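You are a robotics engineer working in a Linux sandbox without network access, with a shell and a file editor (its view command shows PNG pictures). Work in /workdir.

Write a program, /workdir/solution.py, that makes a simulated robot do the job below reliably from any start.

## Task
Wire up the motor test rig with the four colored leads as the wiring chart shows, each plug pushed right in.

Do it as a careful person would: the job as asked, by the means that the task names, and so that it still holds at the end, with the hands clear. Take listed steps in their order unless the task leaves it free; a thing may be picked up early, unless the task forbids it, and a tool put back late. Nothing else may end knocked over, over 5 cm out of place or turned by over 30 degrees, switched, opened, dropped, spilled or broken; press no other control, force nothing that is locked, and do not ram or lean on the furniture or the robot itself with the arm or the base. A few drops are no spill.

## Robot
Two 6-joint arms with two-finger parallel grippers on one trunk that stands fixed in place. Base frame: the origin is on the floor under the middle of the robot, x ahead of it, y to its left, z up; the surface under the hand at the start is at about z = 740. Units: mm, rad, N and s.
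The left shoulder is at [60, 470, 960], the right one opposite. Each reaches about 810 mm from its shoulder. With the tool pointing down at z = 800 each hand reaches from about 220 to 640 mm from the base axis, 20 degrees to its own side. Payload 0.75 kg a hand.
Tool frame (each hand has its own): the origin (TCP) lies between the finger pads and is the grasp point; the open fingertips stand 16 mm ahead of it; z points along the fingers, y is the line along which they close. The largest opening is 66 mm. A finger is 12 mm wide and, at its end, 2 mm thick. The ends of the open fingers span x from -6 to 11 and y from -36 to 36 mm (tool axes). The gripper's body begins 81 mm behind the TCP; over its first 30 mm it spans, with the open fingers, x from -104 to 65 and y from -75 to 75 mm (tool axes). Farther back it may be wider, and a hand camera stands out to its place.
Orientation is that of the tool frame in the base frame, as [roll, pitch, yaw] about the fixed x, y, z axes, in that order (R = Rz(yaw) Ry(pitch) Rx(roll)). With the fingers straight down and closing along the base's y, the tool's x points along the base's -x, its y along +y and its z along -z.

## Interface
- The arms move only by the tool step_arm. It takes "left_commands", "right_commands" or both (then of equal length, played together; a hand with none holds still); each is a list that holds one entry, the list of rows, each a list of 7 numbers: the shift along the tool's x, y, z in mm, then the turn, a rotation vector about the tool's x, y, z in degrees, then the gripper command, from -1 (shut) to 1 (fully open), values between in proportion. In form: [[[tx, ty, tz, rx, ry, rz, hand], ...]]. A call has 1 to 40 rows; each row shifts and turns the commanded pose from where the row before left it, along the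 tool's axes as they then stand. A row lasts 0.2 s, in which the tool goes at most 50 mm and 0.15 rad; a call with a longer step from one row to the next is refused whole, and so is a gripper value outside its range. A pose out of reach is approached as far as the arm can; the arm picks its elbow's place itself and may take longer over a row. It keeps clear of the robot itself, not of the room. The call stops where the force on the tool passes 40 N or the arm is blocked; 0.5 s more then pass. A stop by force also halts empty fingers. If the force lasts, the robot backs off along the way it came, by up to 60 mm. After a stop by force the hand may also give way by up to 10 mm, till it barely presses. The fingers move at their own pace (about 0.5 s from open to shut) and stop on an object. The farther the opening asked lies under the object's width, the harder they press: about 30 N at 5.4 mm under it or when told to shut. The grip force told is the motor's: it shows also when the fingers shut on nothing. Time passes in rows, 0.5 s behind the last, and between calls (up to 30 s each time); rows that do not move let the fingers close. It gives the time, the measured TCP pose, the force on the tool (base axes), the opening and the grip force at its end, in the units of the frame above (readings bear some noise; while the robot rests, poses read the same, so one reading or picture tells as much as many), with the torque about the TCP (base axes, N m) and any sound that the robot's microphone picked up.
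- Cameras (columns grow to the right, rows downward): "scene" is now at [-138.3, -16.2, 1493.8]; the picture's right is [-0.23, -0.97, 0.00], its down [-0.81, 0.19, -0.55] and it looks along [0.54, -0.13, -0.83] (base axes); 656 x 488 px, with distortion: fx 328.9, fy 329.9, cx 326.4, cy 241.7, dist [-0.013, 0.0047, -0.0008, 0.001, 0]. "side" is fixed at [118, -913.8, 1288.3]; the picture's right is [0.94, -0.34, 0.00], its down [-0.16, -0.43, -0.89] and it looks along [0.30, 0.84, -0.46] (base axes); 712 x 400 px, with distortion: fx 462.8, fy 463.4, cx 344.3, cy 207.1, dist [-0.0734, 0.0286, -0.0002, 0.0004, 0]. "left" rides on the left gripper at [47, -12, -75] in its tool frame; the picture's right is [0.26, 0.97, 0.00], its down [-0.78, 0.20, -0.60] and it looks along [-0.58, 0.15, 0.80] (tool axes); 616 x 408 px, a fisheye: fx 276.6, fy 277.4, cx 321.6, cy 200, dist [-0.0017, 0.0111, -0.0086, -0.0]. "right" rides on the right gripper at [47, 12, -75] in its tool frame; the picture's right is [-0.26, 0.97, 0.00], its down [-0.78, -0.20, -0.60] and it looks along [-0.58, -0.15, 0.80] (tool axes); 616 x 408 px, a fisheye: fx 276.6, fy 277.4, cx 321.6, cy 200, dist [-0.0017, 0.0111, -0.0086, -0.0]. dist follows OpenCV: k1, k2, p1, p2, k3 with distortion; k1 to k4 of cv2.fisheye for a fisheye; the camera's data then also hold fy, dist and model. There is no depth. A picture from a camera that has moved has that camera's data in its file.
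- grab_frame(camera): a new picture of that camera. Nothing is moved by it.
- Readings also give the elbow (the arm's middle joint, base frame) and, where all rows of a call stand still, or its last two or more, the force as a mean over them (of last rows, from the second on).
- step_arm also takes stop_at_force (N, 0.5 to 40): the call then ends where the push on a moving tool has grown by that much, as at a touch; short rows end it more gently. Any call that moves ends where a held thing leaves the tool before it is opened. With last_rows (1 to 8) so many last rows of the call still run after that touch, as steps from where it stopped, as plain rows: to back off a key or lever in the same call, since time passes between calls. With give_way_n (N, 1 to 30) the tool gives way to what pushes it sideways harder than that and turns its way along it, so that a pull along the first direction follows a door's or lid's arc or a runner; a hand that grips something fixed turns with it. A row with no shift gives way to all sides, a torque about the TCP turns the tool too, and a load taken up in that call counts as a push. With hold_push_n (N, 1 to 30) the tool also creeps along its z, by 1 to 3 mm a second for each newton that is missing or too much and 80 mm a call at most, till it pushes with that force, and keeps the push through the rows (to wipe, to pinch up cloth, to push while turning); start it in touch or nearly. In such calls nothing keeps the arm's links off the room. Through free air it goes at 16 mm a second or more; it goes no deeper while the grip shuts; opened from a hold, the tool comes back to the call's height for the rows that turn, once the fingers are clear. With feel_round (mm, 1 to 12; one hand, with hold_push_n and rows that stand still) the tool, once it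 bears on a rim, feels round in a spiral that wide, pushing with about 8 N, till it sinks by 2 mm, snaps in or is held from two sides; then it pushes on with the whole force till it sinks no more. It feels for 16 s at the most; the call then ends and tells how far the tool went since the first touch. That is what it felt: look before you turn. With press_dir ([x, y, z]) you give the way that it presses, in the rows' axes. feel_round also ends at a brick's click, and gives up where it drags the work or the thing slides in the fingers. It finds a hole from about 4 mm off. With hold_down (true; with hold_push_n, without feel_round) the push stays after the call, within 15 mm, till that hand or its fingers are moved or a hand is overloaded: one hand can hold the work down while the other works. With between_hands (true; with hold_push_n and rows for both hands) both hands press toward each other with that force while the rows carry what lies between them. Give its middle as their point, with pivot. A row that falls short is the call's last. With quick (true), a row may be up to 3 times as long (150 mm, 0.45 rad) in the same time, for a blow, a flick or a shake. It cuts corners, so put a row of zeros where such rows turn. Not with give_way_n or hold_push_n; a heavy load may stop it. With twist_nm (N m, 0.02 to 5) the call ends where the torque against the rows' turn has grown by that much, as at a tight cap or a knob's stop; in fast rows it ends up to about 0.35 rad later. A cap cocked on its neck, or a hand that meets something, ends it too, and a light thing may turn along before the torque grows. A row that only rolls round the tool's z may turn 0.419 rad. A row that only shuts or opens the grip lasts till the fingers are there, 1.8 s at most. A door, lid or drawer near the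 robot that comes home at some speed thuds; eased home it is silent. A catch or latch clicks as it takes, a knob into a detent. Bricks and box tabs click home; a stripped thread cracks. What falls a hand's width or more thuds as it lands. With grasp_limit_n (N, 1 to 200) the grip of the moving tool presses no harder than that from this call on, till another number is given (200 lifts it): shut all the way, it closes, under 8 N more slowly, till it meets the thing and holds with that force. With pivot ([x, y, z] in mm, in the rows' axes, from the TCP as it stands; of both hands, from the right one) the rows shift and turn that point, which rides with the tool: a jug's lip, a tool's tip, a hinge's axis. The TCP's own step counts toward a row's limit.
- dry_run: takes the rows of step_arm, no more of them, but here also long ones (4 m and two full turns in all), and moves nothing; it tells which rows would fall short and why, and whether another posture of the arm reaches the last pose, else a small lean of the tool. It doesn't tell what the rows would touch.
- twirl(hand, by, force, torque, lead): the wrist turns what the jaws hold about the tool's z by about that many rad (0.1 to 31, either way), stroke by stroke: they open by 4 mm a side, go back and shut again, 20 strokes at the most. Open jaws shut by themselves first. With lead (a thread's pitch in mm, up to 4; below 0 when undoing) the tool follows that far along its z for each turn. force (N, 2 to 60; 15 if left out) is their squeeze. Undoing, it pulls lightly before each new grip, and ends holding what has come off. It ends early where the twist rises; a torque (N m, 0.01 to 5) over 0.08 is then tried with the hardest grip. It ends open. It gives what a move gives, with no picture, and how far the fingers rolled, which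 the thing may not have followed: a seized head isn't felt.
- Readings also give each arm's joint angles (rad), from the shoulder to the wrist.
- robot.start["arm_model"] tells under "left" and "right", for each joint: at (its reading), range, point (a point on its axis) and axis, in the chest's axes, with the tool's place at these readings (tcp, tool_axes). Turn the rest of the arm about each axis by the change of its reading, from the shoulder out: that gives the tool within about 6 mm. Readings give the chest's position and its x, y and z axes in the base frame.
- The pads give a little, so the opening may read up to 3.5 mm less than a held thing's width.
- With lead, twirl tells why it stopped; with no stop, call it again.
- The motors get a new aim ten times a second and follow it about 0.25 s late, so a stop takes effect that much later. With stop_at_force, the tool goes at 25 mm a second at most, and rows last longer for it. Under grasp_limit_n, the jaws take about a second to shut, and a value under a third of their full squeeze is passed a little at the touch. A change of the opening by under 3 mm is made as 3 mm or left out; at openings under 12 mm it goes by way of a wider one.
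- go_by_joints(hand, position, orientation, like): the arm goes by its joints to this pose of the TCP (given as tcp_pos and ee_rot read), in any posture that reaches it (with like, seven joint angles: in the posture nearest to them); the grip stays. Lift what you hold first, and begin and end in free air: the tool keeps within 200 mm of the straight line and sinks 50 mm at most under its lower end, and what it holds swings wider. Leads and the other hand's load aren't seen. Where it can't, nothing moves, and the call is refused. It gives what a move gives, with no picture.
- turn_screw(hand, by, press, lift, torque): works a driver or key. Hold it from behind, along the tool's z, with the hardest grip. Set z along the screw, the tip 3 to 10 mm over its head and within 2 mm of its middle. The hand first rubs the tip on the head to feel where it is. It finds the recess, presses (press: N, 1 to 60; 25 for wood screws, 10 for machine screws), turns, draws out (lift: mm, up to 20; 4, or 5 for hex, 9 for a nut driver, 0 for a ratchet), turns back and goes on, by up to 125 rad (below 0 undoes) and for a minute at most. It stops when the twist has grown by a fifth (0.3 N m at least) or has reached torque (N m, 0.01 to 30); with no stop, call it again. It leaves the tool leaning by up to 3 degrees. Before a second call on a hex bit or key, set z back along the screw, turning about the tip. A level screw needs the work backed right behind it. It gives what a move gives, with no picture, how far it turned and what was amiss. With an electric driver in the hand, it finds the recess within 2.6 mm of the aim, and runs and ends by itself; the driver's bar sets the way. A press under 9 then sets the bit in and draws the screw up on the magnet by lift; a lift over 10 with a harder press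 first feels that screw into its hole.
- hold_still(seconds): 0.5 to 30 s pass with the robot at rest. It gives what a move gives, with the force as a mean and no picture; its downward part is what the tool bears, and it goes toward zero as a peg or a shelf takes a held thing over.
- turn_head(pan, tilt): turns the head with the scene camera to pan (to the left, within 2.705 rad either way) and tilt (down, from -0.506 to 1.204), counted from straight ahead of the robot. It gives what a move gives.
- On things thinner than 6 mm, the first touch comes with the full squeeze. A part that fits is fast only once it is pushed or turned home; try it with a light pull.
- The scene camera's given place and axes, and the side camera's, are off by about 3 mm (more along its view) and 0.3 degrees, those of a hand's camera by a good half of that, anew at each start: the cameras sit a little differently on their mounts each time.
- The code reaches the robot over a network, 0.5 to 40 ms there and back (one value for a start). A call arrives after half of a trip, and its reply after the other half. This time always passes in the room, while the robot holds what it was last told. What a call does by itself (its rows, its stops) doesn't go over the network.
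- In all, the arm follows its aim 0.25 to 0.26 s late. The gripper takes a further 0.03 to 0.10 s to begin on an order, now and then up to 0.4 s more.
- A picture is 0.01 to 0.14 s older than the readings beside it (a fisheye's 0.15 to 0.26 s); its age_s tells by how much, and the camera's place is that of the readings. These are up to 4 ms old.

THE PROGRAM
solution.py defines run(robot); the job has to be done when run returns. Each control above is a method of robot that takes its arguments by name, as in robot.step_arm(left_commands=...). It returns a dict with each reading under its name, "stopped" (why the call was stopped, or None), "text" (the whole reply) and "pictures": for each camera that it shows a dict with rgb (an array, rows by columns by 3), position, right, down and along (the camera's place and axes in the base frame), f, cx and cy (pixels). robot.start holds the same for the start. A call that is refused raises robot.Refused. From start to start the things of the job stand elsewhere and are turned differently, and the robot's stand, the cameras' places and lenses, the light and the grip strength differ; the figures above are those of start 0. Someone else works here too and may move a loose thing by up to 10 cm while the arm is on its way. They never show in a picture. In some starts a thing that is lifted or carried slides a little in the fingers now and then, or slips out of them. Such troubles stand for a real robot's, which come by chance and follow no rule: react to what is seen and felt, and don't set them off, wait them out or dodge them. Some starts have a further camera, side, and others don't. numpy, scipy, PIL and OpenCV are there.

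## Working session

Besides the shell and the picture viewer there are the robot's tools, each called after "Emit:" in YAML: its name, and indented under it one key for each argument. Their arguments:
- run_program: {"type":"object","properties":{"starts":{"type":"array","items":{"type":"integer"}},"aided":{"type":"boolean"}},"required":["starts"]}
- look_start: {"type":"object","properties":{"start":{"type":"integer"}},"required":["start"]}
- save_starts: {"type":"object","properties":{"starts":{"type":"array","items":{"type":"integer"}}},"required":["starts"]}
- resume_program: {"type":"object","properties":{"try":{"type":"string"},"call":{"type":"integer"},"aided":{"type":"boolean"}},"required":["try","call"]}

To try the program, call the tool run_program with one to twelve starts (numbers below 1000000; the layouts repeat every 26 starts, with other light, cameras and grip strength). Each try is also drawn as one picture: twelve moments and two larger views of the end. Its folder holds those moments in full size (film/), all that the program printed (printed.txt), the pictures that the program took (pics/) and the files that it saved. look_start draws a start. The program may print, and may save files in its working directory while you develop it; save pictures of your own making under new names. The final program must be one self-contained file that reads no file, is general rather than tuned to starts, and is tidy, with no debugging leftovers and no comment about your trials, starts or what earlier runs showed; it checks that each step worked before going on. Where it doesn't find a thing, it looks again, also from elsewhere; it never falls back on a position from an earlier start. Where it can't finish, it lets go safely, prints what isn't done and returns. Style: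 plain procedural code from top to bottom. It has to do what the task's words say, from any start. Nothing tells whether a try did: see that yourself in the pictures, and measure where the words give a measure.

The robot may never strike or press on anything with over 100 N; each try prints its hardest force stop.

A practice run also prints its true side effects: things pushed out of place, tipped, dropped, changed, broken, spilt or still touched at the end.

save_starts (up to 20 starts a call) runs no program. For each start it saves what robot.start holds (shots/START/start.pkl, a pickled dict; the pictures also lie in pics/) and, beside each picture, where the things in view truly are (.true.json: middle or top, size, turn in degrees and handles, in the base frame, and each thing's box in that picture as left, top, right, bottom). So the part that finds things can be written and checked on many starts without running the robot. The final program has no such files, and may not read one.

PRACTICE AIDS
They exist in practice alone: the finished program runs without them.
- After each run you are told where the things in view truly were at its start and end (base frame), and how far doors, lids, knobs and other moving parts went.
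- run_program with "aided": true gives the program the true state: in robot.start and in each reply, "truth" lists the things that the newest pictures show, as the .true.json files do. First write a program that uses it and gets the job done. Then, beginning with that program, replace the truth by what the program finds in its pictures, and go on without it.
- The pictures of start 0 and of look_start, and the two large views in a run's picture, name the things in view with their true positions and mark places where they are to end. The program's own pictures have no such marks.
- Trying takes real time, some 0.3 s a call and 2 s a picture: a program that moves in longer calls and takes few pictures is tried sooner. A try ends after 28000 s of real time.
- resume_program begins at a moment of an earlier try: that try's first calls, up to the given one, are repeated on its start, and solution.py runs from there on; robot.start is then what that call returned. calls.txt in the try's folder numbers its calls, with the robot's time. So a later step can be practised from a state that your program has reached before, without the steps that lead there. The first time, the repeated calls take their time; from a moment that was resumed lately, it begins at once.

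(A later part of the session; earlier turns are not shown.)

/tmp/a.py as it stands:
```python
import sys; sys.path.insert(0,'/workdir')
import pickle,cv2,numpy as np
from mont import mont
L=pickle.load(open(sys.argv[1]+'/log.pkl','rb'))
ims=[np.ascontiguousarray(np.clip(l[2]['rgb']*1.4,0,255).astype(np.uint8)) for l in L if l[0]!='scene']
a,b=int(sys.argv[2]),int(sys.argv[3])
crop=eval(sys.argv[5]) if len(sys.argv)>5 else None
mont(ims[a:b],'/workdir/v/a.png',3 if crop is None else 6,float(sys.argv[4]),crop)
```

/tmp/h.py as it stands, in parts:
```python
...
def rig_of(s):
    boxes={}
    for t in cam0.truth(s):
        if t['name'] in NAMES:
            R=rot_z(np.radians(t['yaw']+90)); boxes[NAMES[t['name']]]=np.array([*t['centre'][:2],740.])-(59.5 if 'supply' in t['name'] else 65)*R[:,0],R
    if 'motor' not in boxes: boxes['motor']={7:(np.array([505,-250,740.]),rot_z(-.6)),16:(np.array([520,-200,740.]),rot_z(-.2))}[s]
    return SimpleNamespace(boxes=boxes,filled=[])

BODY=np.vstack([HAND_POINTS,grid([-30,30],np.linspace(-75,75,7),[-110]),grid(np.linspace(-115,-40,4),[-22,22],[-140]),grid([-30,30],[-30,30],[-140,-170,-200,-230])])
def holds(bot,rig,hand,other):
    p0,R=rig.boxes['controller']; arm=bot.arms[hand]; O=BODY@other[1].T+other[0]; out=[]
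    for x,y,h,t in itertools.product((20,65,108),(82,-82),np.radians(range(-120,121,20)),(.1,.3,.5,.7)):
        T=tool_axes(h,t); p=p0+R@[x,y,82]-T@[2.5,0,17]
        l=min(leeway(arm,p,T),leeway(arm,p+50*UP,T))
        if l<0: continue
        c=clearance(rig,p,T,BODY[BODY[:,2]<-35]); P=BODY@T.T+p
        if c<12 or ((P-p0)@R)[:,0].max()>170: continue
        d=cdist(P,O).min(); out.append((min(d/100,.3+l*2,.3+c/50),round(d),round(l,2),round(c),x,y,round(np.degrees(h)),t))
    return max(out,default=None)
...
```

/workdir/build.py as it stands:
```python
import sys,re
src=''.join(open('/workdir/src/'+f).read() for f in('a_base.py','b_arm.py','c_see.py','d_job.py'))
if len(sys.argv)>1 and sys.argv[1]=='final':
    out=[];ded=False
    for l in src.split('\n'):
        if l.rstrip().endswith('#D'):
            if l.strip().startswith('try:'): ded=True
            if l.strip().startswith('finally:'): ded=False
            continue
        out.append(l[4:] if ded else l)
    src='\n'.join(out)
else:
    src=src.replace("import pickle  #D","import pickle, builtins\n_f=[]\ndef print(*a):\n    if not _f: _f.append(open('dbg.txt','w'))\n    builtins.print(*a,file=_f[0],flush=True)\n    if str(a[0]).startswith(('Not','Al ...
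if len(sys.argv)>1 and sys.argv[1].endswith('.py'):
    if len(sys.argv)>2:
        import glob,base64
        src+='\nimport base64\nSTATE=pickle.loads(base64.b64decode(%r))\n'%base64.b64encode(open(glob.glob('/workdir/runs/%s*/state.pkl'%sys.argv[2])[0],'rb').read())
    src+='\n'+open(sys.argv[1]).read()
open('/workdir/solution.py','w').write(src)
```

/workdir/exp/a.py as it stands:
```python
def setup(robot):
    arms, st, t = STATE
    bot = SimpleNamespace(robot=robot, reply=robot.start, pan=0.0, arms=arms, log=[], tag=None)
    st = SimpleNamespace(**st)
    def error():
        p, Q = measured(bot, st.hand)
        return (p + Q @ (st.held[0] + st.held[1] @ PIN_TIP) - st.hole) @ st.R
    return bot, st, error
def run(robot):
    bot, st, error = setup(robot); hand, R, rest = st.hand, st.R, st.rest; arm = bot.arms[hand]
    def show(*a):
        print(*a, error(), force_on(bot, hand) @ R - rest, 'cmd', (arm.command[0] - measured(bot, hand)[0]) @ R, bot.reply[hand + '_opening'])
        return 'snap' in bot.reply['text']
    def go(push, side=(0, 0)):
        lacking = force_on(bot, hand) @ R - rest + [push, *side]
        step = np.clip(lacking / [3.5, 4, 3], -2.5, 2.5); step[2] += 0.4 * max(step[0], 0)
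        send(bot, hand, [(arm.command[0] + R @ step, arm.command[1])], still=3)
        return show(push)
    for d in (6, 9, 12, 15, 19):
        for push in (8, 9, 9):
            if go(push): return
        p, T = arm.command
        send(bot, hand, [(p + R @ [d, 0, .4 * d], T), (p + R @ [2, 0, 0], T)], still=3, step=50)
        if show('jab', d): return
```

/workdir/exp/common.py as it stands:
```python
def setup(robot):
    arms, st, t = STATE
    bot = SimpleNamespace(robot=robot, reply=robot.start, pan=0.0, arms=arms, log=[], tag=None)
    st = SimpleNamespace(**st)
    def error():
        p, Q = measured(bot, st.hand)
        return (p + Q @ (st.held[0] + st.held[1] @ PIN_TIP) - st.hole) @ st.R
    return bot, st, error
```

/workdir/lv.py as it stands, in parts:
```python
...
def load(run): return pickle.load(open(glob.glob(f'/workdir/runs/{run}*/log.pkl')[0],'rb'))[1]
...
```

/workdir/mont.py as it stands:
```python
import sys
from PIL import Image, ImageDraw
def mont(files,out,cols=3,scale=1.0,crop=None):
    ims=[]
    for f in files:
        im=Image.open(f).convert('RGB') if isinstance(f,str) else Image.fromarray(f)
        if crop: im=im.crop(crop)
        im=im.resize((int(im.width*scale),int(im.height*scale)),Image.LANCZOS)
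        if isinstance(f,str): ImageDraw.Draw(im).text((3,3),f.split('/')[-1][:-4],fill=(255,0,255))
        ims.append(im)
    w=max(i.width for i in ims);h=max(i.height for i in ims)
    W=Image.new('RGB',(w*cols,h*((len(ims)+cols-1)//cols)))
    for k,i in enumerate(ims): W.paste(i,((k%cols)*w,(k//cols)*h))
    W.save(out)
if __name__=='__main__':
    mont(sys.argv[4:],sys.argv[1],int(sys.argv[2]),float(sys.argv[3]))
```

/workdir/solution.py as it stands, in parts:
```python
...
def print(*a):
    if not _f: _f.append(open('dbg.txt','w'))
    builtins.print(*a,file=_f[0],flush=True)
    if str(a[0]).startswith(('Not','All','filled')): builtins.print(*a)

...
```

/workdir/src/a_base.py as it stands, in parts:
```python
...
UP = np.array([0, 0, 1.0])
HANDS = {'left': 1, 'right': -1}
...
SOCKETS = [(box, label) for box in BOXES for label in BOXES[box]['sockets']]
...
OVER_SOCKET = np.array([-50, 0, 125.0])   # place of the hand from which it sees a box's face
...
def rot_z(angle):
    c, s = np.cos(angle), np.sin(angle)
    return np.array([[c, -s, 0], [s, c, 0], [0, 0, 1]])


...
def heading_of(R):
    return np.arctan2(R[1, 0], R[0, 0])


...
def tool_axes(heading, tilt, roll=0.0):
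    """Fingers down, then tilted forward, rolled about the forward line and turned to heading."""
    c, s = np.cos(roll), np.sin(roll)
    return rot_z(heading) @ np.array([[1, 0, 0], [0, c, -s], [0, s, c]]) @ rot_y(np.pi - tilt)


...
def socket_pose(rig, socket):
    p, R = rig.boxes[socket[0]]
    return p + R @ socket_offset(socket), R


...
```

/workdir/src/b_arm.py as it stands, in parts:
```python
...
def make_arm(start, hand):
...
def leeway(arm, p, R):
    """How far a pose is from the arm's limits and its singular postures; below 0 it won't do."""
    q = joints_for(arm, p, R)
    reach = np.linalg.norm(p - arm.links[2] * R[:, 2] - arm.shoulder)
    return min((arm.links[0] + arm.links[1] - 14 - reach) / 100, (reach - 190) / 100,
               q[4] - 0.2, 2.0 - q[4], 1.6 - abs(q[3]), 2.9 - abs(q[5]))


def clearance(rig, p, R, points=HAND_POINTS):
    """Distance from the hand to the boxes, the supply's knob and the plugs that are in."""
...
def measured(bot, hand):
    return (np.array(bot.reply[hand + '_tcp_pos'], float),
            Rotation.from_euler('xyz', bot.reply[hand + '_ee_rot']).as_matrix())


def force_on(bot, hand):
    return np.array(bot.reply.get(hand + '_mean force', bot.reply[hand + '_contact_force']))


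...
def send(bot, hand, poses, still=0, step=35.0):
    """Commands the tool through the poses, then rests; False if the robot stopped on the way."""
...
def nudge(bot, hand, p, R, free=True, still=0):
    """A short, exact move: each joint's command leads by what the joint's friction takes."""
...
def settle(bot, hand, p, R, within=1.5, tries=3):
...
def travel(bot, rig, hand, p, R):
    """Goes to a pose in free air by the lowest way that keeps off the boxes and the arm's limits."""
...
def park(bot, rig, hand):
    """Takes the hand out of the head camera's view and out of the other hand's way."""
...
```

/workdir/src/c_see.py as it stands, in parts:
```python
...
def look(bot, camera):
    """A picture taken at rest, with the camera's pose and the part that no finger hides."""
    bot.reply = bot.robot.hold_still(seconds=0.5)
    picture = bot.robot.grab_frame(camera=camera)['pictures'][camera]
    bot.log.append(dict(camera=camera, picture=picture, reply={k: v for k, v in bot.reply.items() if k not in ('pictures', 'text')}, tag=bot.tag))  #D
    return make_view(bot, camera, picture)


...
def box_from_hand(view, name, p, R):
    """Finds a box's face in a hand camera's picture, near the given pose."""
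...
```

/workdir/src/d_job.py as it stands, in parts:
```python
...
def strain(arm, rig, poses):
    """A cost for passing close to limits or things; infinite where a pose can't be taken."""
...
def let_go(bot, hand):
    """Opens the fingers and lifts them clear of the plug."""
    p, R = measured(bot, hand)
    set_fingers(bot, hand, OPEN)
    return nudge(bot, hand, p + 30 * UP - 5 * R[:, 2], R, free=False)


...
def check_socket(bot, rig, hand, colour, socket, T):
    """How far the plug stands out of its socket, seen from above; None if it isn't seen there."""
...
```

Emit:
resume_program:
  try: "019_start0"
  call: 50

```text
start 0: the program ran to its end; ended at 83 s after 20 calls; force stops 0; side effects: rig blue lead a is still touched; picture: runs/021_start0/film.png
truly, at the start (base frame, mm): red lead middle [295.0, -43.0, 744.0]; red plug middle [400.0, 11.0, 745.0], turned -85.0 degrees; red plug middle [407.0, -79.0, 745.0], turned -85.0 degrees; black lead middle [343.0, -412.0, 743.0]; black plug middle [441.0, -349.0, 745.0], turned -80.0 degrees; black plug middle [458.0, -437.0, 745.0], turned -80.0 degrees; yellow lead middle [312.0, 26.0, 743.0]; yellow plug middle [426.0, 53.0, 745.0], turned -99.0 degrees; yellow plug middle [412.0, -36.0, 745.0], turned -99.0 degrees; blue lead middle [359.0, -179.0, 743.0]; blue plug middle [459.0, -117.0, 745.0], turned -81.0 degrees; blue plug middle [473.0, -206.0, 745.0], turned -81.0 degrees; bench supply middle [590.0, 99.0, 796.0], turned -89.0 degrees; speed controller middle [584.0, -95.0, 789.0], turned -90.0 degrees; motor stand middle [630.0, -294.0, 806.0], turned -84.0 degrees; distance sensor middle [468.0, 375.0, 763.0], turned -90.0 degrees
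truly, at the end (base frame, mm): red lead middle [295.0, -43.0, 744.0]; red plug middle [400.0, 11.0, 745.0], turned -85.0 degrees; red plug middle [407.0, -79.0, 745.0], turned -85.0 degrees; black lead middle [343.0, -412.0, 743.0]; black plug middle [441.0, -349.0, 745.0], turned -80.0 degrees; black plug middle [458.0, -437.0, 745.0], turned -80.0 degrees; yellow lead middle [312.0, 26.0, 743.0]; yellow plug middle [426.0, 53.0, 745.0], turned -99.0 degrees; yellow plug middle [412.0, -36.0, 745.0], turned -99.0 degrees; blue lead middle [395.0, -192.0, 754.0]; blue plug middle [524.0, -175.0, 780.0], turned -87.0 degrees; blue plug middle [472.0, -207.0, 745.0], turned -69.0 degrees; speed controller middle [599.0, -95.0, 789.0], turned -84.0 degrees; motor stand middle [630.0, -294.0, 806.0], turned -84.0 degrees; rover controller middle [339.0, 403.0, 749.0], turned -98.0 degrees; gear motor middle [338.0, 498.0, 751.0], turned -175.0 degrees
```

```bash
cd /workdir && cat runs/021*/dbg.txt | cut -c1-170
```

```text
8 [15.2 -0.4 -1.2] [-4.2 -2.6  0.7] cmd [ 2.8  0.8 -0.7] 9.9
9 [15.3 -0.4 -1.2] [-4.8 -1.6  1.1] cmd [ 4.   0.2 -0. ] 9.9
9 [15.2 -0.3 -1.3] [-7.9 -2.9  0.5] cmd [ 5.2 -0.3  0.7] 9.9
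jab 6 [15.9  0.3 -1.3] [-7.7 -0.4  3.9] cmd [ 6.5 -1.   0.6] 9.9
8 [16.1  0.2 -1.3] [-6.6  0.2  4.7] cmd [ 6.4 -1.   2. ] 9.9
9 [16.1  0.2 -1.3] [-6.4  0.1  3.3] cmd [ 7.1 -1.   3.8] 9.9
9 [16.1  0.3 -1.3] [-8.  -1.2  2.1] cmd [ 7.9 -0.9  5.2] 9.9
jab 9 [16.7  0.2 -1.7] [-9.1  0.2  1.7] cmd [ 9.1 -1.   5.1] 9.9
8 [16.7  0.2 -1.6] [-8.7  0.4  3.9] cmd [ 8.7 -0.9  5.7] 9.9
9 [16.7  0.2 -1.6] [-9.3 -0.2  3.4] cmd [ 8.8 -0.8  7. ] 9.9
9 [16.6  0.2 -1.6] [-8.9 -0.2  1.5] cmd [ 8.8 -0.9  8.1] 9.9
jab 12 [22.3 -3.8 -1.6] [-2.4  1.2  1.4] cmd [5.2 3.1 8.1] 9.9
8 [22.3 -3.8 -1.5] [-4.5 -0.4  0.5] cmd [6.8 3.4 9.2] 9.9
9 [22.3 -3.7 -1.5] [-8.8 -3.6 -0. ] cmd [8.1 3.2 9.8] 9.9
9 [22.2 -3.7 -1.6] [-9.5 -4.4 -0.9] cmd [8.2 2.3 9.9] 9.9
jab 15 [29.5 -6.4 -1.5] [0.5 1.2 0.8] cmd [2.9 5.1 9.9] 9.9
8 [29.4 -6.4 -1.4] [-2.2 -0.8 -0.5] cmd [ 5.5  5.4 11.1] 9.9
9 [29.4 -6.4 -1.6] [-5.9 -3.9 -2.2] cmd [ 7.4  5.2 11.7] 9.9
9 [29.4 -6.2 -1.5] [-8.  -4.9 -4.1] cmd [ 8.3  4.2 11.2] 9.9
jab 19 [38.6 -7.7 -1.7] [4.5 2.3 0.3] cmd [ 1.2  5.7 11.7] 10.1
```

```bash
cd /workdir
python - <<'E'
s=open('/tmp/h.py').read()
a=s.index('def holds'); 
s=s[:a]+'''def holders(bot,rig,hand):
    p0,R=rig.boxes['controller']; arm=bot.arms[hand]; out=[]; sg=HANDS[hand]
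    for x,y,h,t,r in itertools.product((20,65,108),(82,),np.radians(range(-100,41,20)),(.2,.4,.6,.8,1.,1.2),(-1.2,-.8,-.4,0,.4,.8,1.2)):
        T=tool_axes(h*sg,t)@rot_z(r); p=p0+R@[x,y*sg,82]-T@[2.5,0,17]
        l=min(leeway(arm,p,T),leeway(arm,p+50*UP,T))
        if l<0: continue
        c=clearance(rig,p,T,BODY[BODY[:,2]<-35]); P=BODY@T.T+p
        if c<12 or ((P-p0)@R)[:,0].max()>170: continue
        out.append((P,l,c,(x,round(np.degrees(h*sg)),t,r)))
    return out
if __name__=='__main__':
  for s in range(26):
    st=pickle.load(open(f'shots/{s}/start.pkl','rb')); bot=SimpleNamespace(arms={h:make_arm(st,h) for h in HANDS}); rig=rig_of(s)
    o=[]; H={h:holders(bot,rig,h) for h in HANDS}
    for k in SOCKETS[2:6]:
        hand='left' if 'IN' in k[1] else 'right'; other='left' if hand=='right' else 'right'; p,R=socket_pose(rig,k); best=[]
        for t,r in itertools.product((.45,.62),(0,-.3*HANDS[hand],-.45*HANDS[hand])):
            T=tool_axes(heading_of(R),t,r); home=p-18*R[:,0]-T@[2.5,0,16]; c=strain(bot.arms[hand],rig,[(home,T),(home-50*R[:,0],T),(p+R@OVER_SOCKET,T)])
            if c>3: continue
            O=BODY@T.T+home
            for P,l,cl,d in H[other]:
                g=cdist(P,O).min(); best.append((min(g/100,.4+l*2,.3+cl/50)-.1*abs(r),round(g),round(cl),t,r,d))
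        b=max(best,default=None); o.append('%3d %2d %.2f %5.2f %-20s'%(b[1:]) if b else '-')
    print('%2d'%s,'|'.join(o))
'''
open('/tmp/h.py','w').write(s)
E
time python /tmp/h.py
```

```text
 0  97 27 0.62 -0.45 (20, 40, 0.4, 1.2)  | 77 21 0.62 -0.30 (108, 0, 0.4, 1.2)  | 48 15 0.62  0.30 (20, -40, 0.6, 0.4) | 60 15 0.45  0.00 (20, -40, 0.6, 0.4) 
 1  95 28 0.62  0.00 (108, 0, 0.2, 1.2)  | 94 28 0.62 -0.30 (108, 0, 0.2, 1.2)  | 61 13 0.62  0.30 (20, -60, 0.4, 0.4) | 57 13 0.62  0.00 (20, -60, 0.4, 0.4) 
 2  84 35 0.62 -0.30 (20, 40, 0.4, 1.2)  | 76 19 0.62 -0.45 (20, 60, 0.6, 1.2)  | 78 23 0.62  0.45 (20, -80, 0.4, -0.8)| 88 29 0.45  0.30 (20, -80, 0.4, 1.2) 
 3  83 24 0.62 -0.30 (65, 20, 0.4, 0.8)  | 66 19 0.62 -0.45 (65, 20, 0.4, 1.2)  | 60 15 0.62  0.00 (65, -60, 0.4, 0)   | 74 25 0.62  0.30 (20, -40, 0.2, -1.2)
 4  79 24 0.62 -0.30 (65, -20, 0.2, 1.2) | 73 18 0.62 -0.30 (108, 0, 0.4, 1.2)  | 60 19 0.62  0.30 (20, -60, 0.4, 0.4) | 55 12 0.62  0.00 (20, -40, 0.4, -1.2)
 5  85 36 0.62 -0.30 (20, 40, 0.4, 1.2)  | 68 23 0.62 -0.30 (20, 60, 0.6, 1.2)  | 72 20 0.62  0.30 (20, -100, 0.4, 0)  | 82 31 0.62  0.30 (20, -80, 0.2, 0)   
 6  91 35 0.45 -0.45 (20, 20, 0.4, 1.2)  | 67 26 0.45 -0.45 (20, 40, 0.6, 1.2)  | 45 14 0.62  0.45 (20, -40, 0.6, 0.4) | 60 22 0.45  0.30 (20, -20, 0.8, -1.2)
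 7  77 23 0.62 -0.30 (65, 0, 0.4, 0.8)   | 63 15 0.62 -0.30 (65, 40, 0.4, 1.2)  | 38 13 0.62  0.45 (20, -40, 0.6, 0.8) | 59 13 0.45  0.30 (20, -20, 0.6, -1.2)
 8  75 16 0.62 -0.30 (65, 0, 0.4, 1.2)   | 57 16 0.62 -0.45 (65, 0, 0.4, 1.2)   | 82 19 0.62  0.30 (108, -40, 0.4, 0.4)| 69 19 0.62  0.00 (20, -100, 0.2, 1.2)
 9  65 19 0.62  0.00 (20, 40, 0.6, 1.2)  | 60 15 0.62 -0.30 (108, 0, 0.6, 0)    | 85 26 0.62  0.45 (108, 20, 0.4, -0.4)| 95 33 0.62  0.45 (65, 20, 0.2, -1.2) 
10  73 33 0.62 -0.30 (20, 20, 0.8, 1.2)  | 51 15 0.62 -0.30 (20, 40, 0.6, 1.2)  | 74 22 0.62  0.45 (108, -20, 0.4, 0.8)| 82 26 0.62  0.30 (20, -80, 0.2, 0)   
11  71 28 0.45 -0.30 (20, 20, 0.6, 1.2)  | 62 17 0.62 -0.45 (20, 80, 0.2, 0)    | 67 19 0.62  0.45 (65, -40, 0.4, 0.8) | 80 21 0.62  0.30 (65, -40, 0.4, 0.4) 
12  85 26 0.62 -0.45 (65, -20, 0.4, 0.4) | 85 18 0.62 -0.30 (108, 20, 0.4, 1.2) | 34 15 0.62  0.30 (20, -20, 1.0, -1.2)| 47 15 0.45  0.00 (20, -20, 0.8, -1.2)
13  79 26 0.45 -0.45 (20, 20, 0.6, 1.2)  | 81 20 0.62 -0.30 (108, 0, 0.4, 0.8)  | 68 17 0.45  0.30 (65, -60, 0.4, 0.4) | 78 17 0.62  0.00 (65, -40, 0.4, 0)   
14  71 34 0.62 -0.30 (20, 20, 0.8, 1.2)  | 64 15 0.62 -0.45 (20, 40, 0.6, 1.2)  | 68 23 0.62  0.45 (65, -40, 0.4, 0.8) | 84 27 0.62  0.30 (20, -40, 0.4, -1.2)
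15  55 29 0.45  0.00 (20, 20, 0.8, 1.2)  | 50 12 0.62 -0.30 (20, 40, 0.4, 1.2)  | 75 20 0.45  0.45 (20, -80, 0.4, 0)   | 82 24 0.45  0.45 (20, -40, 0.4, 0.4) 
16  72 22 0.45 -0.30 (20, 20, 0.6, 1.2)  | 48 22 0.45 -0.45 (20, 20, 0.6, 1.2)  | 81 21 0.62  0.45 (20, -80, 0.4, 0)   | 89 29 0.62  0.30 (20, -40, 0.6, -1.2)
17  70 21 0.62 -0.30 (65, -20, 0.4, 1.2) | 56 14 0.62 -0.45 (65, -20, 0.4, 0)   | 61 19 0.62  0.30 (20, -60, 0.4, 0.4) | 58 19 0.62  0.00 (20, -60, 0.4, 0.4) 
18  58 14 0.45 -0.30 (20, 20, 0.4, -0.8) | 34 14 0.45 -0.45 (20, 20, 0.4, -0.8) | 89 26 0.62  0.45 (108, -20, 0.4, 0.4)| 94 30 0.62  0.30 (20, -60, 0.4, -0.8)
19  70 18 0.62  0.00 (20, 40, 0.8, 1.2)  | 55 18 0.62 -0.30 (20, 40, 0.8, 1.2)  | 72 21 0.62  0.45 (20, -100, 0.4, 0)  | 85 28 0.45  0.45 (20, -60, 0.2, 0)   
20  71 22 0.45 -0.30 (20, 20, 0.6, 1.2)  | 62 18 0.62 -0.45 (20, 80, 0.2, 0)    | 69 18 0.62  0.30 (20, -100, 0.4, 0)  | 82 26 0.62  0.30 (20, -80, 0.2, 0)   
21  71 24 0.62 -0.45 (20, 0, 0.4, 1.2)   | 61 15 0.62 -0.45 (108, 20, 0.6, 0)   | 37 16 0.62  0.30 (20, -20, 0.8, -1.2)| 52 16 0.45  0.00 (20, -20, 0.8, -1.2)
22  82 35 0.62 -0.30 (20, 40, 0.4, 1.2)  | 74 21 0.62 -0.30 (20, 60, 0.8, 1.2)  | 78 20 0.62  0.30 (65, -80, 0.4, 0)   | 81 32 0.62  0.30 (20, -80, 0.2, 0)   
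23  90 33 0.62 -0.30 (20, 40, 0.6, 1.2)  | 74 20 0.62 -0.30 (20, 60, 0.8, 1.2)  | 68 18 0.62  0.45 (65, -40, 0.4, 0.8) | 91 31 0.62  0.45 (20, -40, 0.2, -1.2)
24  72 20 0.62 -0.30 (20, 20, 0.8, 1.2)  | 33 20 0.62 -0.30 (20, 20, 0.8, 1.2)  | 69 15 0.62  0.30 (20, -80, 0.4, 0)   | 83 25 0.45  0.45 (20, -40, 0.2, 0.4) 
25  73 18 0.62 -0.30 (65, 0, 0.4, 1.2)   | 69 15 0.62 -0.45 (108, 0, 0.6, 0)    | 72 18 0.62  0.30 (20, -80, 0.4, 0)   | 83 20 0.62  0.00 (65, -60, 0.4, 0)   
real	0m19.545s
user	0m19.415s
sys	0m0.124s
```

```bash
cd /workdir && cat exp/common.py > exp/a.py; cat >> exp/a.py <<'E'
def run(robot):
    bot, st, error = setup(robot); hand, R, rest = st.hand, st.R, st.rest; arm = bot.arms[hand]; rig = st.rig
    def show(*a):
        print(*a, error(), force_on(bot, hand) @ R - rest, 'cmd', (arm.command[0] - measured(bot, hand)[0]) @ R, bot.reply[hand + '_opening'], force_on(bot, 'left'))
        return 'snap' in bot.reply['text']
    def go(push, side=(0, 0)):
        lacking = force_on(bot, hand) @ R - rest + [push, *side]
        step = np.clip(lacking / [3.5, 4, 3], -2, 2); step[2] += 0.5 * max(step[0], 0)
        send(bot, hand, [(arm.command[0] + R @ step, arm.command[1])], still=3)
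        return show(push)
    p0, Q = rig.boxes['controller']
    T = tool_axes(np.radians(-40), .6) @ rot_z(.4); p = p0 + Q @ [24, 80, 82] - T @ [2.5, 0, 17]
    bot.arms['left'].grip = -0.9
    travel(bot, rig, 'left', p + 60 * UP, T)
    bot.tag = ('box', ('controller', ''), rig.boxes['controller']); v = look(bot, 'left'); robot.grab_frame(camera='side'); robot.grab_frame(camera='scene')
    f, Q2, share = box_from_hand(v, 'controller', p0, Q); print(f - p0, share)
    settle(bot, 'left', p + 25 * UP, T, 3); nudge(bot, 'left', p + 20 * UP, T, still=2); f0 = force_on(bot, 'left')
    for h in range(16, -40, -4):
        nudge(bot, 'left', p + h * UP, T, free=False, still=2) if h > -100 else 0
        print('down', h, measured(bot, 'left')[0] - p, force_on(bot, 'left') - f0)
        if (force_on(bot, 'left') - f0)[2] > 16: break
    robot.grab_frame(camera='side')
    for push in (6, 8, 9, 10, 11, 12, 12, 13, 13, 14, 14, 15, 15, 16, 16, 17, 17, 18, 19, 20, 21, 22):
        if go(push): break
    robot.grab_frame(camera='side')
    bot.tag = ('home', st.colour, st.socket, st.hole, R, st.held); look(bot, hand)
    nudge(bot, 'left', p + 60 * UP, T, free=False)
    park(bot, rig, 'left')
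    p, T = measured(bot, hand); nudge(bot, hand, p, T, free=False); let_go(bot, hand)
    check_socket(bot, rig, hand, st.colour, st.socket, T)
    pickle.dump((None, bot.log), open('log.pkl', 'wb'))
E
python build.py exp/a.py 019
```

```text
(no output)
```

Emit:
resume_program:
  try: "019_start0"
  call: 50

```text
start 0: the program ran to its end; ended at 121 s after 54 calls; force stops 0; side effects: none; picture: runs/022_start0/film.png
truly, at the start (base frame, mm): red lead middle [295.0, -43.0, 744.0]; red plug middle [400.0, 11.0, 745.0], turned -85.0 degrees; red plug middle [407.0, -79.0, 745.0], turned -85.0 degrees; black lead middle [343.0, -412.0, 743.0]; black plug middle [441.0, -349.0, 745.0], turned -80.0 degrees; black plug middle [458.0, -437.0, 745.0], turned -80.0 degrees; yellow lead middle [312.0, 26.0, 743.0]; yellow plug middle [426.0, 53.0, 745.0], turned -99.0 degrees; yellow plug middle [412.0, -36.0, 745.0], turned -99.0 degrees; blue lead middle [359.0, -179.0, 743.0]; blue plug middle [459.0, -117.0, 745.0], turned -81.0 degrees; blue plug middle [473.0, -206.0, 745.0], turned -81.0 degrees; bench supply middle [590.0, 99.0, 796.0], turned -89.0 degrees; speed controller middle [584.0, -95.0, 789.0], turned -90.0 degrees; motor stand middle [630.0, -294.0, 806.0], turned -84.0 degrees; distance sensor middle [468.0, 375.0, 763.0], turned -90.0 degrees
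truly, at the end (base frame, mm): red lead middle [295.0, -43.0, 744.0]; red plug middle [400.0, 11.0, 745.0], turned -85.0 degrees; red plug middle [407.0, -79.0, 745.0], turned -85.0 degrees; black lead middle [343.0, -412.0, 743.0]; black plug middle [441.0, -349.0, 745.0], turned -80.0 degrees; black plug middle [458.0, -437.0, 745.0], turned -80.0 degrees; yellow lead middle [312.0, 26.0, 743.0]; yellow plug middle [426.0, 53.0, 745.0], turned -99.0 degrees; yellow plug middle [412.0, -36.0, 745.0], turned -99.0 degrees; blue lead middle [389.0, -193.0, 753.0]; blue plug middle [514.0, -175.0, 780.0], turned -86.0 degrees; blue plug middle [471.0, -207.0, 745.0], turned -71.0 degrees; speed controller middle [592.0, -96.0, 789.0], turned -85.0 degrees; motor stand middle [630.0, -294.0, 806.0], turned -84.0 degrees; rover controller middle [339.0, 403.0, 749.0], turned -98.0 degrees; gear motor middle [338.0, 498.0, 751.0], turned -175.0 degrees
```

```bash
cd /workdir && cat runs/022*/dbg.txt | cut -c1-170; ls runs/022*/pics
```

```text
[ -0.4  -3.3 -13.5] 0.7080952658522855
down 16 [-0.7  0.4 13.4] [-4.1  3.3 -0.7]
down 12 [-0.4  0.1 10.6] [-1.3  0.2 -0.4]
down 8 [-1.5  0.4  4.8] [-7.7  7.9 -1.5]
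down 4 [-0.5 -1.   3.8] [-1.4  0.8  0.7]
down 0 [ 0.3 -1.8  3.7] [-1.8  0.6  4.1]
down -4 [ 1.  -2.3  3.4] [-1.7  0.3  5.3]
down -8 [ 1.1 -2.3  3.4] [-9.1  7.5  6.9]
down -12 [ 2.6 -3.2  3.2] [-6.6  5.2  9.1]
down -16 [ 3.4 -4.1  3.5] [-4.9  3.7 10.6]
down -20 [ 3.9 -4.6  3.4] [-8.3  7.4 13.2]
down -24 [ 5.2 -5.5  3.5] [-5.4  4.3 13.8]
down -28 [ 5.9 -6.6  3.1] [-7.2  6.3 15.2]
down -32 [ 6.1 -6.9  3. ] [-11.5  10.8  17.3]
6 [15.6 -0.5 -1.3] [-3.6 -2.3  2.2] cmd [2.5 1.3 0.2] 9.9 [-9.9  9.5 19.9]
8 [15.6 -0.3 -1.3] [-4.2 -2.3 -0.3] cmd [3.8 0.6 1.4] 9.9 [-9.4  9.  20.2]
9 [15.6 -0.3 -1.4] [-6.2 -2.  -0.8] cmd [5.  0.  1.9] 9.9 [-9.2  9.1 19.8]
10 [15.7 -0.3 -1.4] [-8.5 -2.9  0.2] cmd [ 6.  -0.6  2.2] 9.9 [-8.8  8.3 19.9]
11 [15.8 -0.3 -1.5] [-7.7 -1.5  0.9] cmd [ 6.6 -1.3  2.6] 9.9 [-8.8  8.5 19.8]
12 [15.8 -0.2 -1.6] [-7.9 -1.1  1.1] cmd [ 7.8 -1.6  3.5] 9.9 [-8.4  8.  20.1]
12 [15.8 -0.1 -1.5] [-9.2 -1.8  0.1] cmd [ 8.9 -2.   4.4] 9.9 [-6.8  6.2 20.7]
13 [15.9 -0.  -1.6] [-12.1  -3.2  -0.7] cmd [ 9.9 -2.5  4.9] 9.9 [-6.2  5.9 20.5]
13 [15.9  0.2 -1.9] [-11.8  -2.1   0.6] cmd [10.2 -3.6  5.1] 9.9 [-6.4  5.9 20.7]
14 [15.9  0.3 -2. ] [-12.   -1.3   1.7] cmd [10.7 -4.1  5.6] 9.9 [-6.5  5.9 20.5]
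14 [16.   0.3 -2. ] [-9.7  1.2  1.8] cmd [11.2 -4.4  6.4] 9.9 [-7.1  6.1 21. ]
15 [16.1  0.4 -2. ] [-12.3  -0.9   0.2] cmd [12.6 -4.1  7.8] 9.9 [-7.   6.5 21.1]
15 [16.2  0.3 -2. ] [-14.3  -2.4   0.2] cmd [13.3 -4.3  8.2] 9.9 [-6.8  6.5 21.6]
16 [16.3  0.3 -2. ] [-14.5  -1.9   0.1] cmd [13.7 -4.9  8.5] 9.9 [-6.8  6.  21.1]
16 [16.3  0.3 -2. ] [-14.3  -2.1   0.3] cmd [14.1 -5.2  8.7] 9.9 [-6.5  6.1 21.2]
17 [16.4  0.3 -1.9] [-15.4  -1.7   0.7] cmd [14.8 -5.8  9.1] 9.9 [-6.5  5.6 21. ]
17 [16.6  0.2 -1.9] [-14.7  -1.3  -0.5] cmd [15.  -6.1  9.5] 9.9 [-6.2  5.7 20.8]
18 [17.7 -0.4 -1.7] [-14.5  -1.8  -1.8] cmd [14.9 -5.7  9.6] 9.9 [-5.3  4.3 20.5]
19 [18.6 -0.7 -1.9] [-15.   -1.8  -1.9] cmd [15.2 -5.8  9.7] 9.9 [-4.   3.3 19.7]
20 [19.8 -1.2 -1.7] [-15.   -1.7  -2.4] cmd [15.4 -5.7  9.7] 9.9 [-3.9  2.5 19.5]
21 [21.3 -1.9 -1.5] [-16.   -3.3  -2. ] cmd [15.7 -5.4  9.5] 9.9 [-3.5  2.4 19.6]
22 [22.5 -2.4 -1.5] [-15.9  -2.9  -2. ] cmd [16.2 -5.7  9.6] 9.9 [-2.8  1.7 18.9]
   check ('controller', 'OUT B') [-12.9  18.   15.4] 0.34 gap 18.0 0.0
065_left.json
065_left.png
066_side.json
066_side.png
067_scene.json
067_scene.png
086_side.json
086_side.png
114_side.json
114_side.png
116_right.json
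116_right.png
126_right.json
126_right.png
```

```bash
cd /workdir && python - <<'E'
import cv2,numpy as np
from mont import mont
R=lambda f:cv2.imread('runs/022_start0/pics/'+f+'.png')[...,::-1]
z=lambda i:cv2.resize(i[60:330,250:610],None,fx=2,fy=2,interpolation=cv2.INTER_CUBIC)
mont([z(R('086_side')),z(R('114_side')),R('065_left').copy(),R('126_right').copy()],'v/a.png',2)
E
```

```text
(no output)
```

View /workdir/v/a.png

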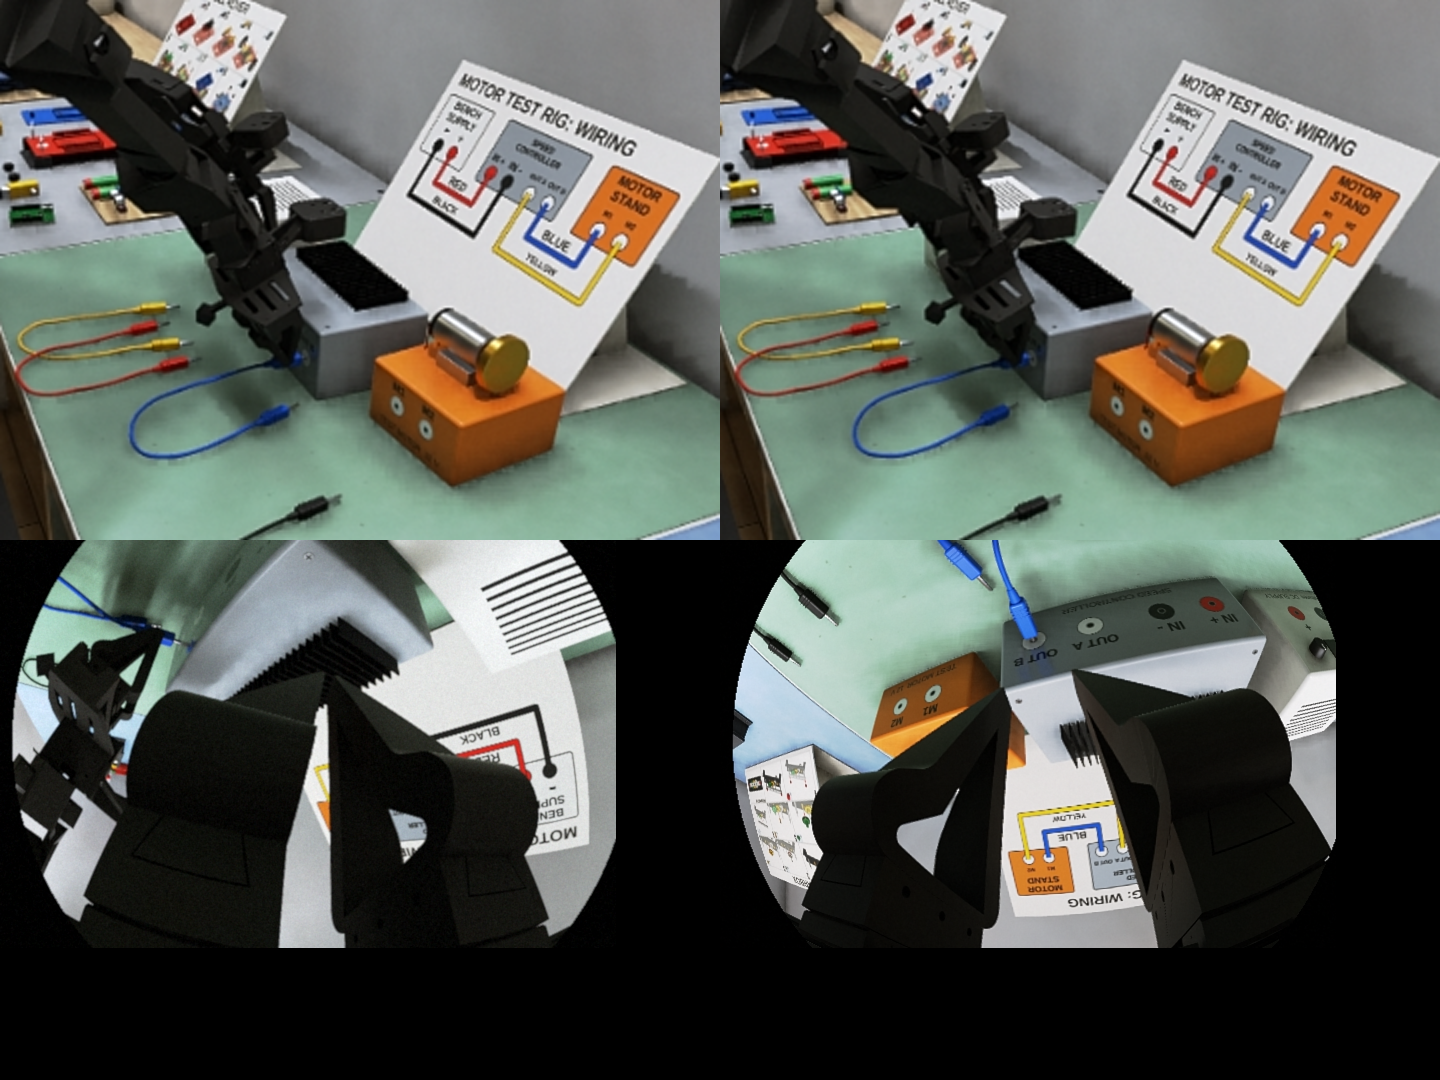

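```bash
cd /workdir && cat exp/common.py > exp/a.py; cat >> exp/a.py <<'E'
def run(robot):
    bot, st, error = setup(robot); hand, R, rest = st.hand, st.R, st.rest; arm = bot.arms[hand]; rig = st.rig; D = []
    def log(h): D.append((h, bot.arms[h].command, measured(bot, h), force_on(bot, h), bot.reply[h + '_wrist_torque'], bot.reply[h + '_joint angles']))
    def show(*a):
        log(hand); log('left')
        print(*a, error(), force_on(bot, hand) @ R - rest, np.array(bot.reply[hand + '_wrist_torque']) @ R * 100, 'cmd', (arm.command[0] - measured(bot, hand)[0]) @ R, force_on(bot, 'left'))
        return 'snap' in bot.reply['text']
    def go(push, side=(0, 0)):
        lacking = force_on(bot, hand) @ R - rest + [push, *side]
        step = np.clip(lacking / [3.5, 4, 3], -2, 2); step[2] += 0.5 * max(step[0], 0); step[1] -= 0.3 * max(step[0], 0)
        send(bot, hand, [(arm.command[0] + R @ step, arm.command[1])], still=3)
        return show(push)
    p0, Q = rig.boxes['controller']
    T = tool_axes(np.radians(-40), .8) @ rot_z(.4); p = p0 + Q @ [62, 45, 98] - T @ [2.5, 0, 17]
    L = bot.arms['left']; L.grip = -0.9; print(leeway(L, p, T), leeway(L, p + 50 * UP, T))
    travel(bot, rig, 'left', p + 50 * UP, T); log('left')
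    bot.tag = ('box', ('controller', ''), rig.boxes['controller']); v = look(bot, 'left')
    settle(bot, 'left', p + 25 * UP, T, 3); log('left'); nudge(bot, 'left', p + 20 * UP, T, still=2); f0 = force_on(bot, 'left')
    for h in range(16, -20, -4):
        nudge(bot, 'left', p + h * UP, T, free=False, still=2); log('left')
        print('down', h, measured(bot, 'left')[0] - p, force_on(bot, 'left'))
        if (force_on(bot, 'left') - f0)[2] > 5: break
    for i in range(10):
        step = np.clip((force_on(bot, 'left') - [0, 0, 30]) / [4, 4, 1], -7, 7)
        send(bot, 'left', [(L.command[0] + step, L.command[1])], still=3); log('left')
        print('press', measured(bot, 'left')[0] - p, force_on(bot, 'left'), L.command[0] - p)
        if force_on(bot, 'left')[2] > 27: break
    robot.grab_frame(camera='side')
    for push in (8, 10, 12, 13, 14, 15, 15, 16, 16, 17, 17, 18, 18, 19, 19, 20, 21, 22, 23, 24, 25, 26):
        if go(push): break
    bot.tag = ('home', st.colour, st.socket, st.hole, R, st.held); look(bot, hand)
    nudge(bot, 'left', p + 60 * UP, T, free=False); log('left')
    park(bot, rig, 'left'); log('left')
    p, T = measured(bot, hand); nudge(bot, hand, p, T, free=False); log(hand); let_go(bot, hand); log(hand)
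    check_socket(bot, rig, hand, st.colour, st.socket, T); log(hand)
    pickle.dump((None, bot.log), open('log.pkl', 'wb')); pickle.dump((bot.arms, D), open('D.pkl', 'wb'))
E
python build.py exp/a.py 019
```

```text
(no output)
```

Emit:
resume_program:
  try: "019_start0"
  call: 50

```text
start 0: the program ran to its end; ended at 128 s after 55 calls; force stops 0; side effects: none; picture: runs/023_start0/film.png
truly, at the start (base frame, mm): red lead middle [295.0, -43.0, 744.0]; red plug middle [400.0, 11.0, 745.0], turned -85.0 degrees; red plug middle [407.0, -79.0, 745.0], turned -85.0 degrees; black lead middle [343.0, -412.0, 743.0]; black plug middle [441.0, -349.0, 745.0], turned -80.0 degrees; black plug middle [458.0, -437.0, 745.0], turned -80.0 degrees; yellow lead middle [312.0, 26.0, 743.0]; yellow plug middle [426.0, 53.0, 745.0], turned -99.0 degrees; yellow plug middle [412.0, -36.0, 745.0], turned -99.0 degrees; blue lead middle [359.0, -179.0, 743.0]; blue plug middle [459.0, -117.0, 745.0], turned -81.0 degrees; blue plug middle [473.0, -206.0, 745.0], turned -81.0 degrees; bench supply middle [590.0, 99.0, 796.0], turned -89.0 degrees; speed controller middle [584.0, -95.0, 789.0], turned -90.0 degrees; motor stand middle [630.0, -294.0, 806.0], turned -84.0 degrees; distance sensor middle [468.0, 375.0, 763.0], turned -90.0 degrees
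truly, at the end (base frame, mm): red lead middle [295.0, -43.0, 744.0]; red plug middle [400.0, 11.0, 745.0], turned -85.0 degrees; red plug middle [407.0, -79.0, 745.0], turned -85.0 degrees; black lead middle [343.0, -412.0, 743.0]; black plug middle [441.0, -349.0, 745.0], turned -80.0 degrees; black plug middle [458.0, -437.0, 745.0], turned -80.0 degrees; yellow lead middle [312.0, 26.0, 743.0]; yellow plug middle [426.0, 53.0, 745.0], turned -99.0 degrees; yellow plug middle [412.0, -36.0, 745.0], turned -99.0 degrees; blue lead middle [390.0, -195.0, 753.0]; blue plug middle [517.0, -180.0, 780.0], turned -85.0 degrees; blue plug middle [471.0, -207.0, 745.0], turned -70.0 degrees; speed controller middle [592.0, -100.0, 789.0], turned -84.0 degrees; motor stand middle [630.0, -294.0, 806.0], turned -84.0 degrees; rover controller middle [339.0, 403.0, 749.0], turned -98.0 degrees; gear motor middle [338.0, 498.0, 751.0], turned -175.0 degrees
```

```bash
cd /workdir && cat runs/023*/dbg.txt | cut -c1-170; ls runs/023*/pics
```

```text
0.08723691623913055 0.03963220926399345
down 16 [-0.4 -0.2 16. ] [ 6.5 -6.7 -1.1]
down 12 [ 0.9 -1.6 16. ] [-7.3  7.   0.6]
down 8 [ 0.1 -0.   9.2] [ 0.6 -0.9  1.9]
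down 4 [-0.6  0.2  5.4] [-1.5  1.8  2. ]
down 0 [-0.7 -1.1  2.7] [-0.2  0.6  2.9]
down -4 [-0.1 -1.5  2.5] [ 2.1 -1.9  4.1]
down -8 [ 1.4 -1.5  2.3] [-1.8  1.2  6.2]
press [ 2.4 -2.1  2.4] [-2.6  3.1  8.5] [ -0.    3.8 -24.7]
press [ 3.6 -3.3  2.2] [ 1.7 -2.6 10.4] [ -0.7   4.6 -31.7]
press [ 4.9 -4.4  2.2] [-5.1  6.2 14.6] [ -0.3   3.9 -38.7]
press [ 6.3 -6.   1.9] [ 3.9 -4.2 15.1] [ -1.6   5.5 -45.7]
press [ 6.9 -6.6  1.9] [-4.3  5.2 18. ] [ -0.6   4.4 -52.7]
press [ 8.2 -8.1  1.7] [ 0.6 -0.6 18.9] [ -1.7   5.7 -59.7]
press [ 9.3 -8.9  1.8] [-6.6  7.1 21.8] [ -1.5   5.6 -66.7]
press [ 10.3 -10.1   1.6] [ 2.7 -2.6 22.3] [ -3.2   7.3 -73.7]
press [ 10.9 -10.5   1.4] [-7.2  7.8 25.3] [ -2.5   6.7 -80.7]
press [ 11.8 -11.9   1.3] [ 4.  -4.3 26.1] [ -4.3   8.6 -85.4]
8 [15.6 -0.4 -1.4] [-4.2 -2.2  1.7] [  8.8 -12.2  -2.7] cmd [3.  0.7 0.5] [ 3.3 -3.7 28.5]
10 [15.5 -0.2 -1.4] [-4.3 -1.5 -1.2] [ 6.8 -5.   6.2] cmd [ 4.7 -0.3  1.7] [ 3.  -2.9 28.8]
12 [15.5 -0.2 -1.6] [-7.5 -2.  -0.5] [ 6.8 -7.1  3.2] cmd [ 6.6 -1.3  2.3] [ 2.1 -2.8 28.9]
13 [15.5 -0.1 -1.6] [-9.4 -2.4 -0.7] [14.9 -5.2  3.3] cmd [ 8.1 -2.4  2.9] [ 2.1 -2.7 28.9]
14 [15.7 -0.1 -1.6] [-9.5 -0.9  0.9] [ -9.6  14.  -11.3] cmd [ 9.2 -3.4  3.3] [ 2.  -2.1 28.8]
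15 [16.2  0.1 -1.6] [-9.7  0.   1.2] [-1.9  1.  -3. ] cmd [10.3 -4.2  4.4] [ 1.9 -1.8 28.7]
15 [16.3  0.2 -1.7] [-13.   -2.3  -0.7] [11.7 -8.1  8.3] cmd [11.7 -4.6  5.4] [ 1.8 -1.6 29. ]
16 [16.4  0.2 -1.7] [-12.8  -1.1   0.2] [ 9.9 -1.1  3.1] cmd [12.4 -5.4  5.6] [ 1.4 -1.5 28.5]
16 [16.6  0.3 -1.7] [-13.9  -1.3   1.3] [ 6.  -2.1  0.1] cmd [13.1 -6.   6.1] [ 1.4 -1.4 29. ]
17 [16.6  0.3 -1.8] [-15.1  -2.1   0.3] [13.9 -5.2  1.3] cmd [13.9 -6.6  6.9] [ 1.4 -1.6 28.7]
17 [16.7  0.3 -1.9] [-15.4  -1.3   0.7] [ 8.8 -9.1  2.3] cmd [14.4 -7.2  7.3] [ 1.2 -1.1 29. ]
18 [16.7  0.3 -1.9] [-15.8  -0.7   0.3] [10.8 -6.1  6.2] cmd [15.1 -7.7  7.9] [ 1.  -1.3 28.4]
18 [16.7  0.3 -1.9] [-17.1  -1.3   1.3] [11.9 -4.2  3.2] cmd [15.7 -8.1  8.3] [ 0.8 -1.1 28.7]
19 [16.8  0.3 -1.9] [-16.3  -0.6   0.8] [11.9 -1.2  4.2] cmd [16.1 -8.5  9. ] [ 1.1 -0.6 28.6]
19 [16.8  0.3 -1.9] [-16.4  -0.1  -0. ] [15.8 -8.2  5.3] cmd [16.9 -8.9  9.6] [ 1.3 -0.5 28.4]
20 [16.9  0.3 -2. ] [-17.9  -1.    0. ] [14.8 -7.2  2.3] cmd [17.8 -9.3 10.1] [ 0.9 -0.7 28.6]
21 [16.8  0.4 -2. ] [-18.4  -1.5  -2.5] [15.8 -9.2  4.4] cmd [18.7 -9.8 10.4] [ 0.7 -0.3 28.7]
22 [16.9  0.4 -2. ] [-20.2  -1.2  -1.1] [11.8 -9.1  6.3] cmd [ 19.6 -10.4  10.1] [ 0.3 -0.6 28.6]
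23 [17.   0.4 -2.2] [-21.9  -1.8  -0.2] [11.9 -4.1  5.2] cmd [ 20.3 -11.   10.2] [ 0.4 -0.6 28.4]
24 [17.2  0.3 -2.2] [-21.9  -1.6   0.3] [13.9 -3.1  7.2] cmd [ 20.7 -11.5  10.5] [ 0.5 -0.3 28.4]
25 [18.3 -0.2 -2.2] [-20.9  -0.9  -0.5] [10.1  8.9  7. ] cmd [ 20.4 -11.5  11. ] [ 0.1 -0.4 29.3]
26 [20.  -1.6 -2.1] [-19.8  -0.4  -2.1] [10.1 13.   9.9] cmd [ 20.2 -10.7  11.5] [ 0.5 -0.3 28.5]
   check ('controller', 'OUT B') [ -6.8 -21.9   2.3] 0.32 gap 4.8 0.15
065_left.json
065_left.png
089_side.json
089_side.png
118_right.json
118_right.png
128_right.json
128_right.png
```

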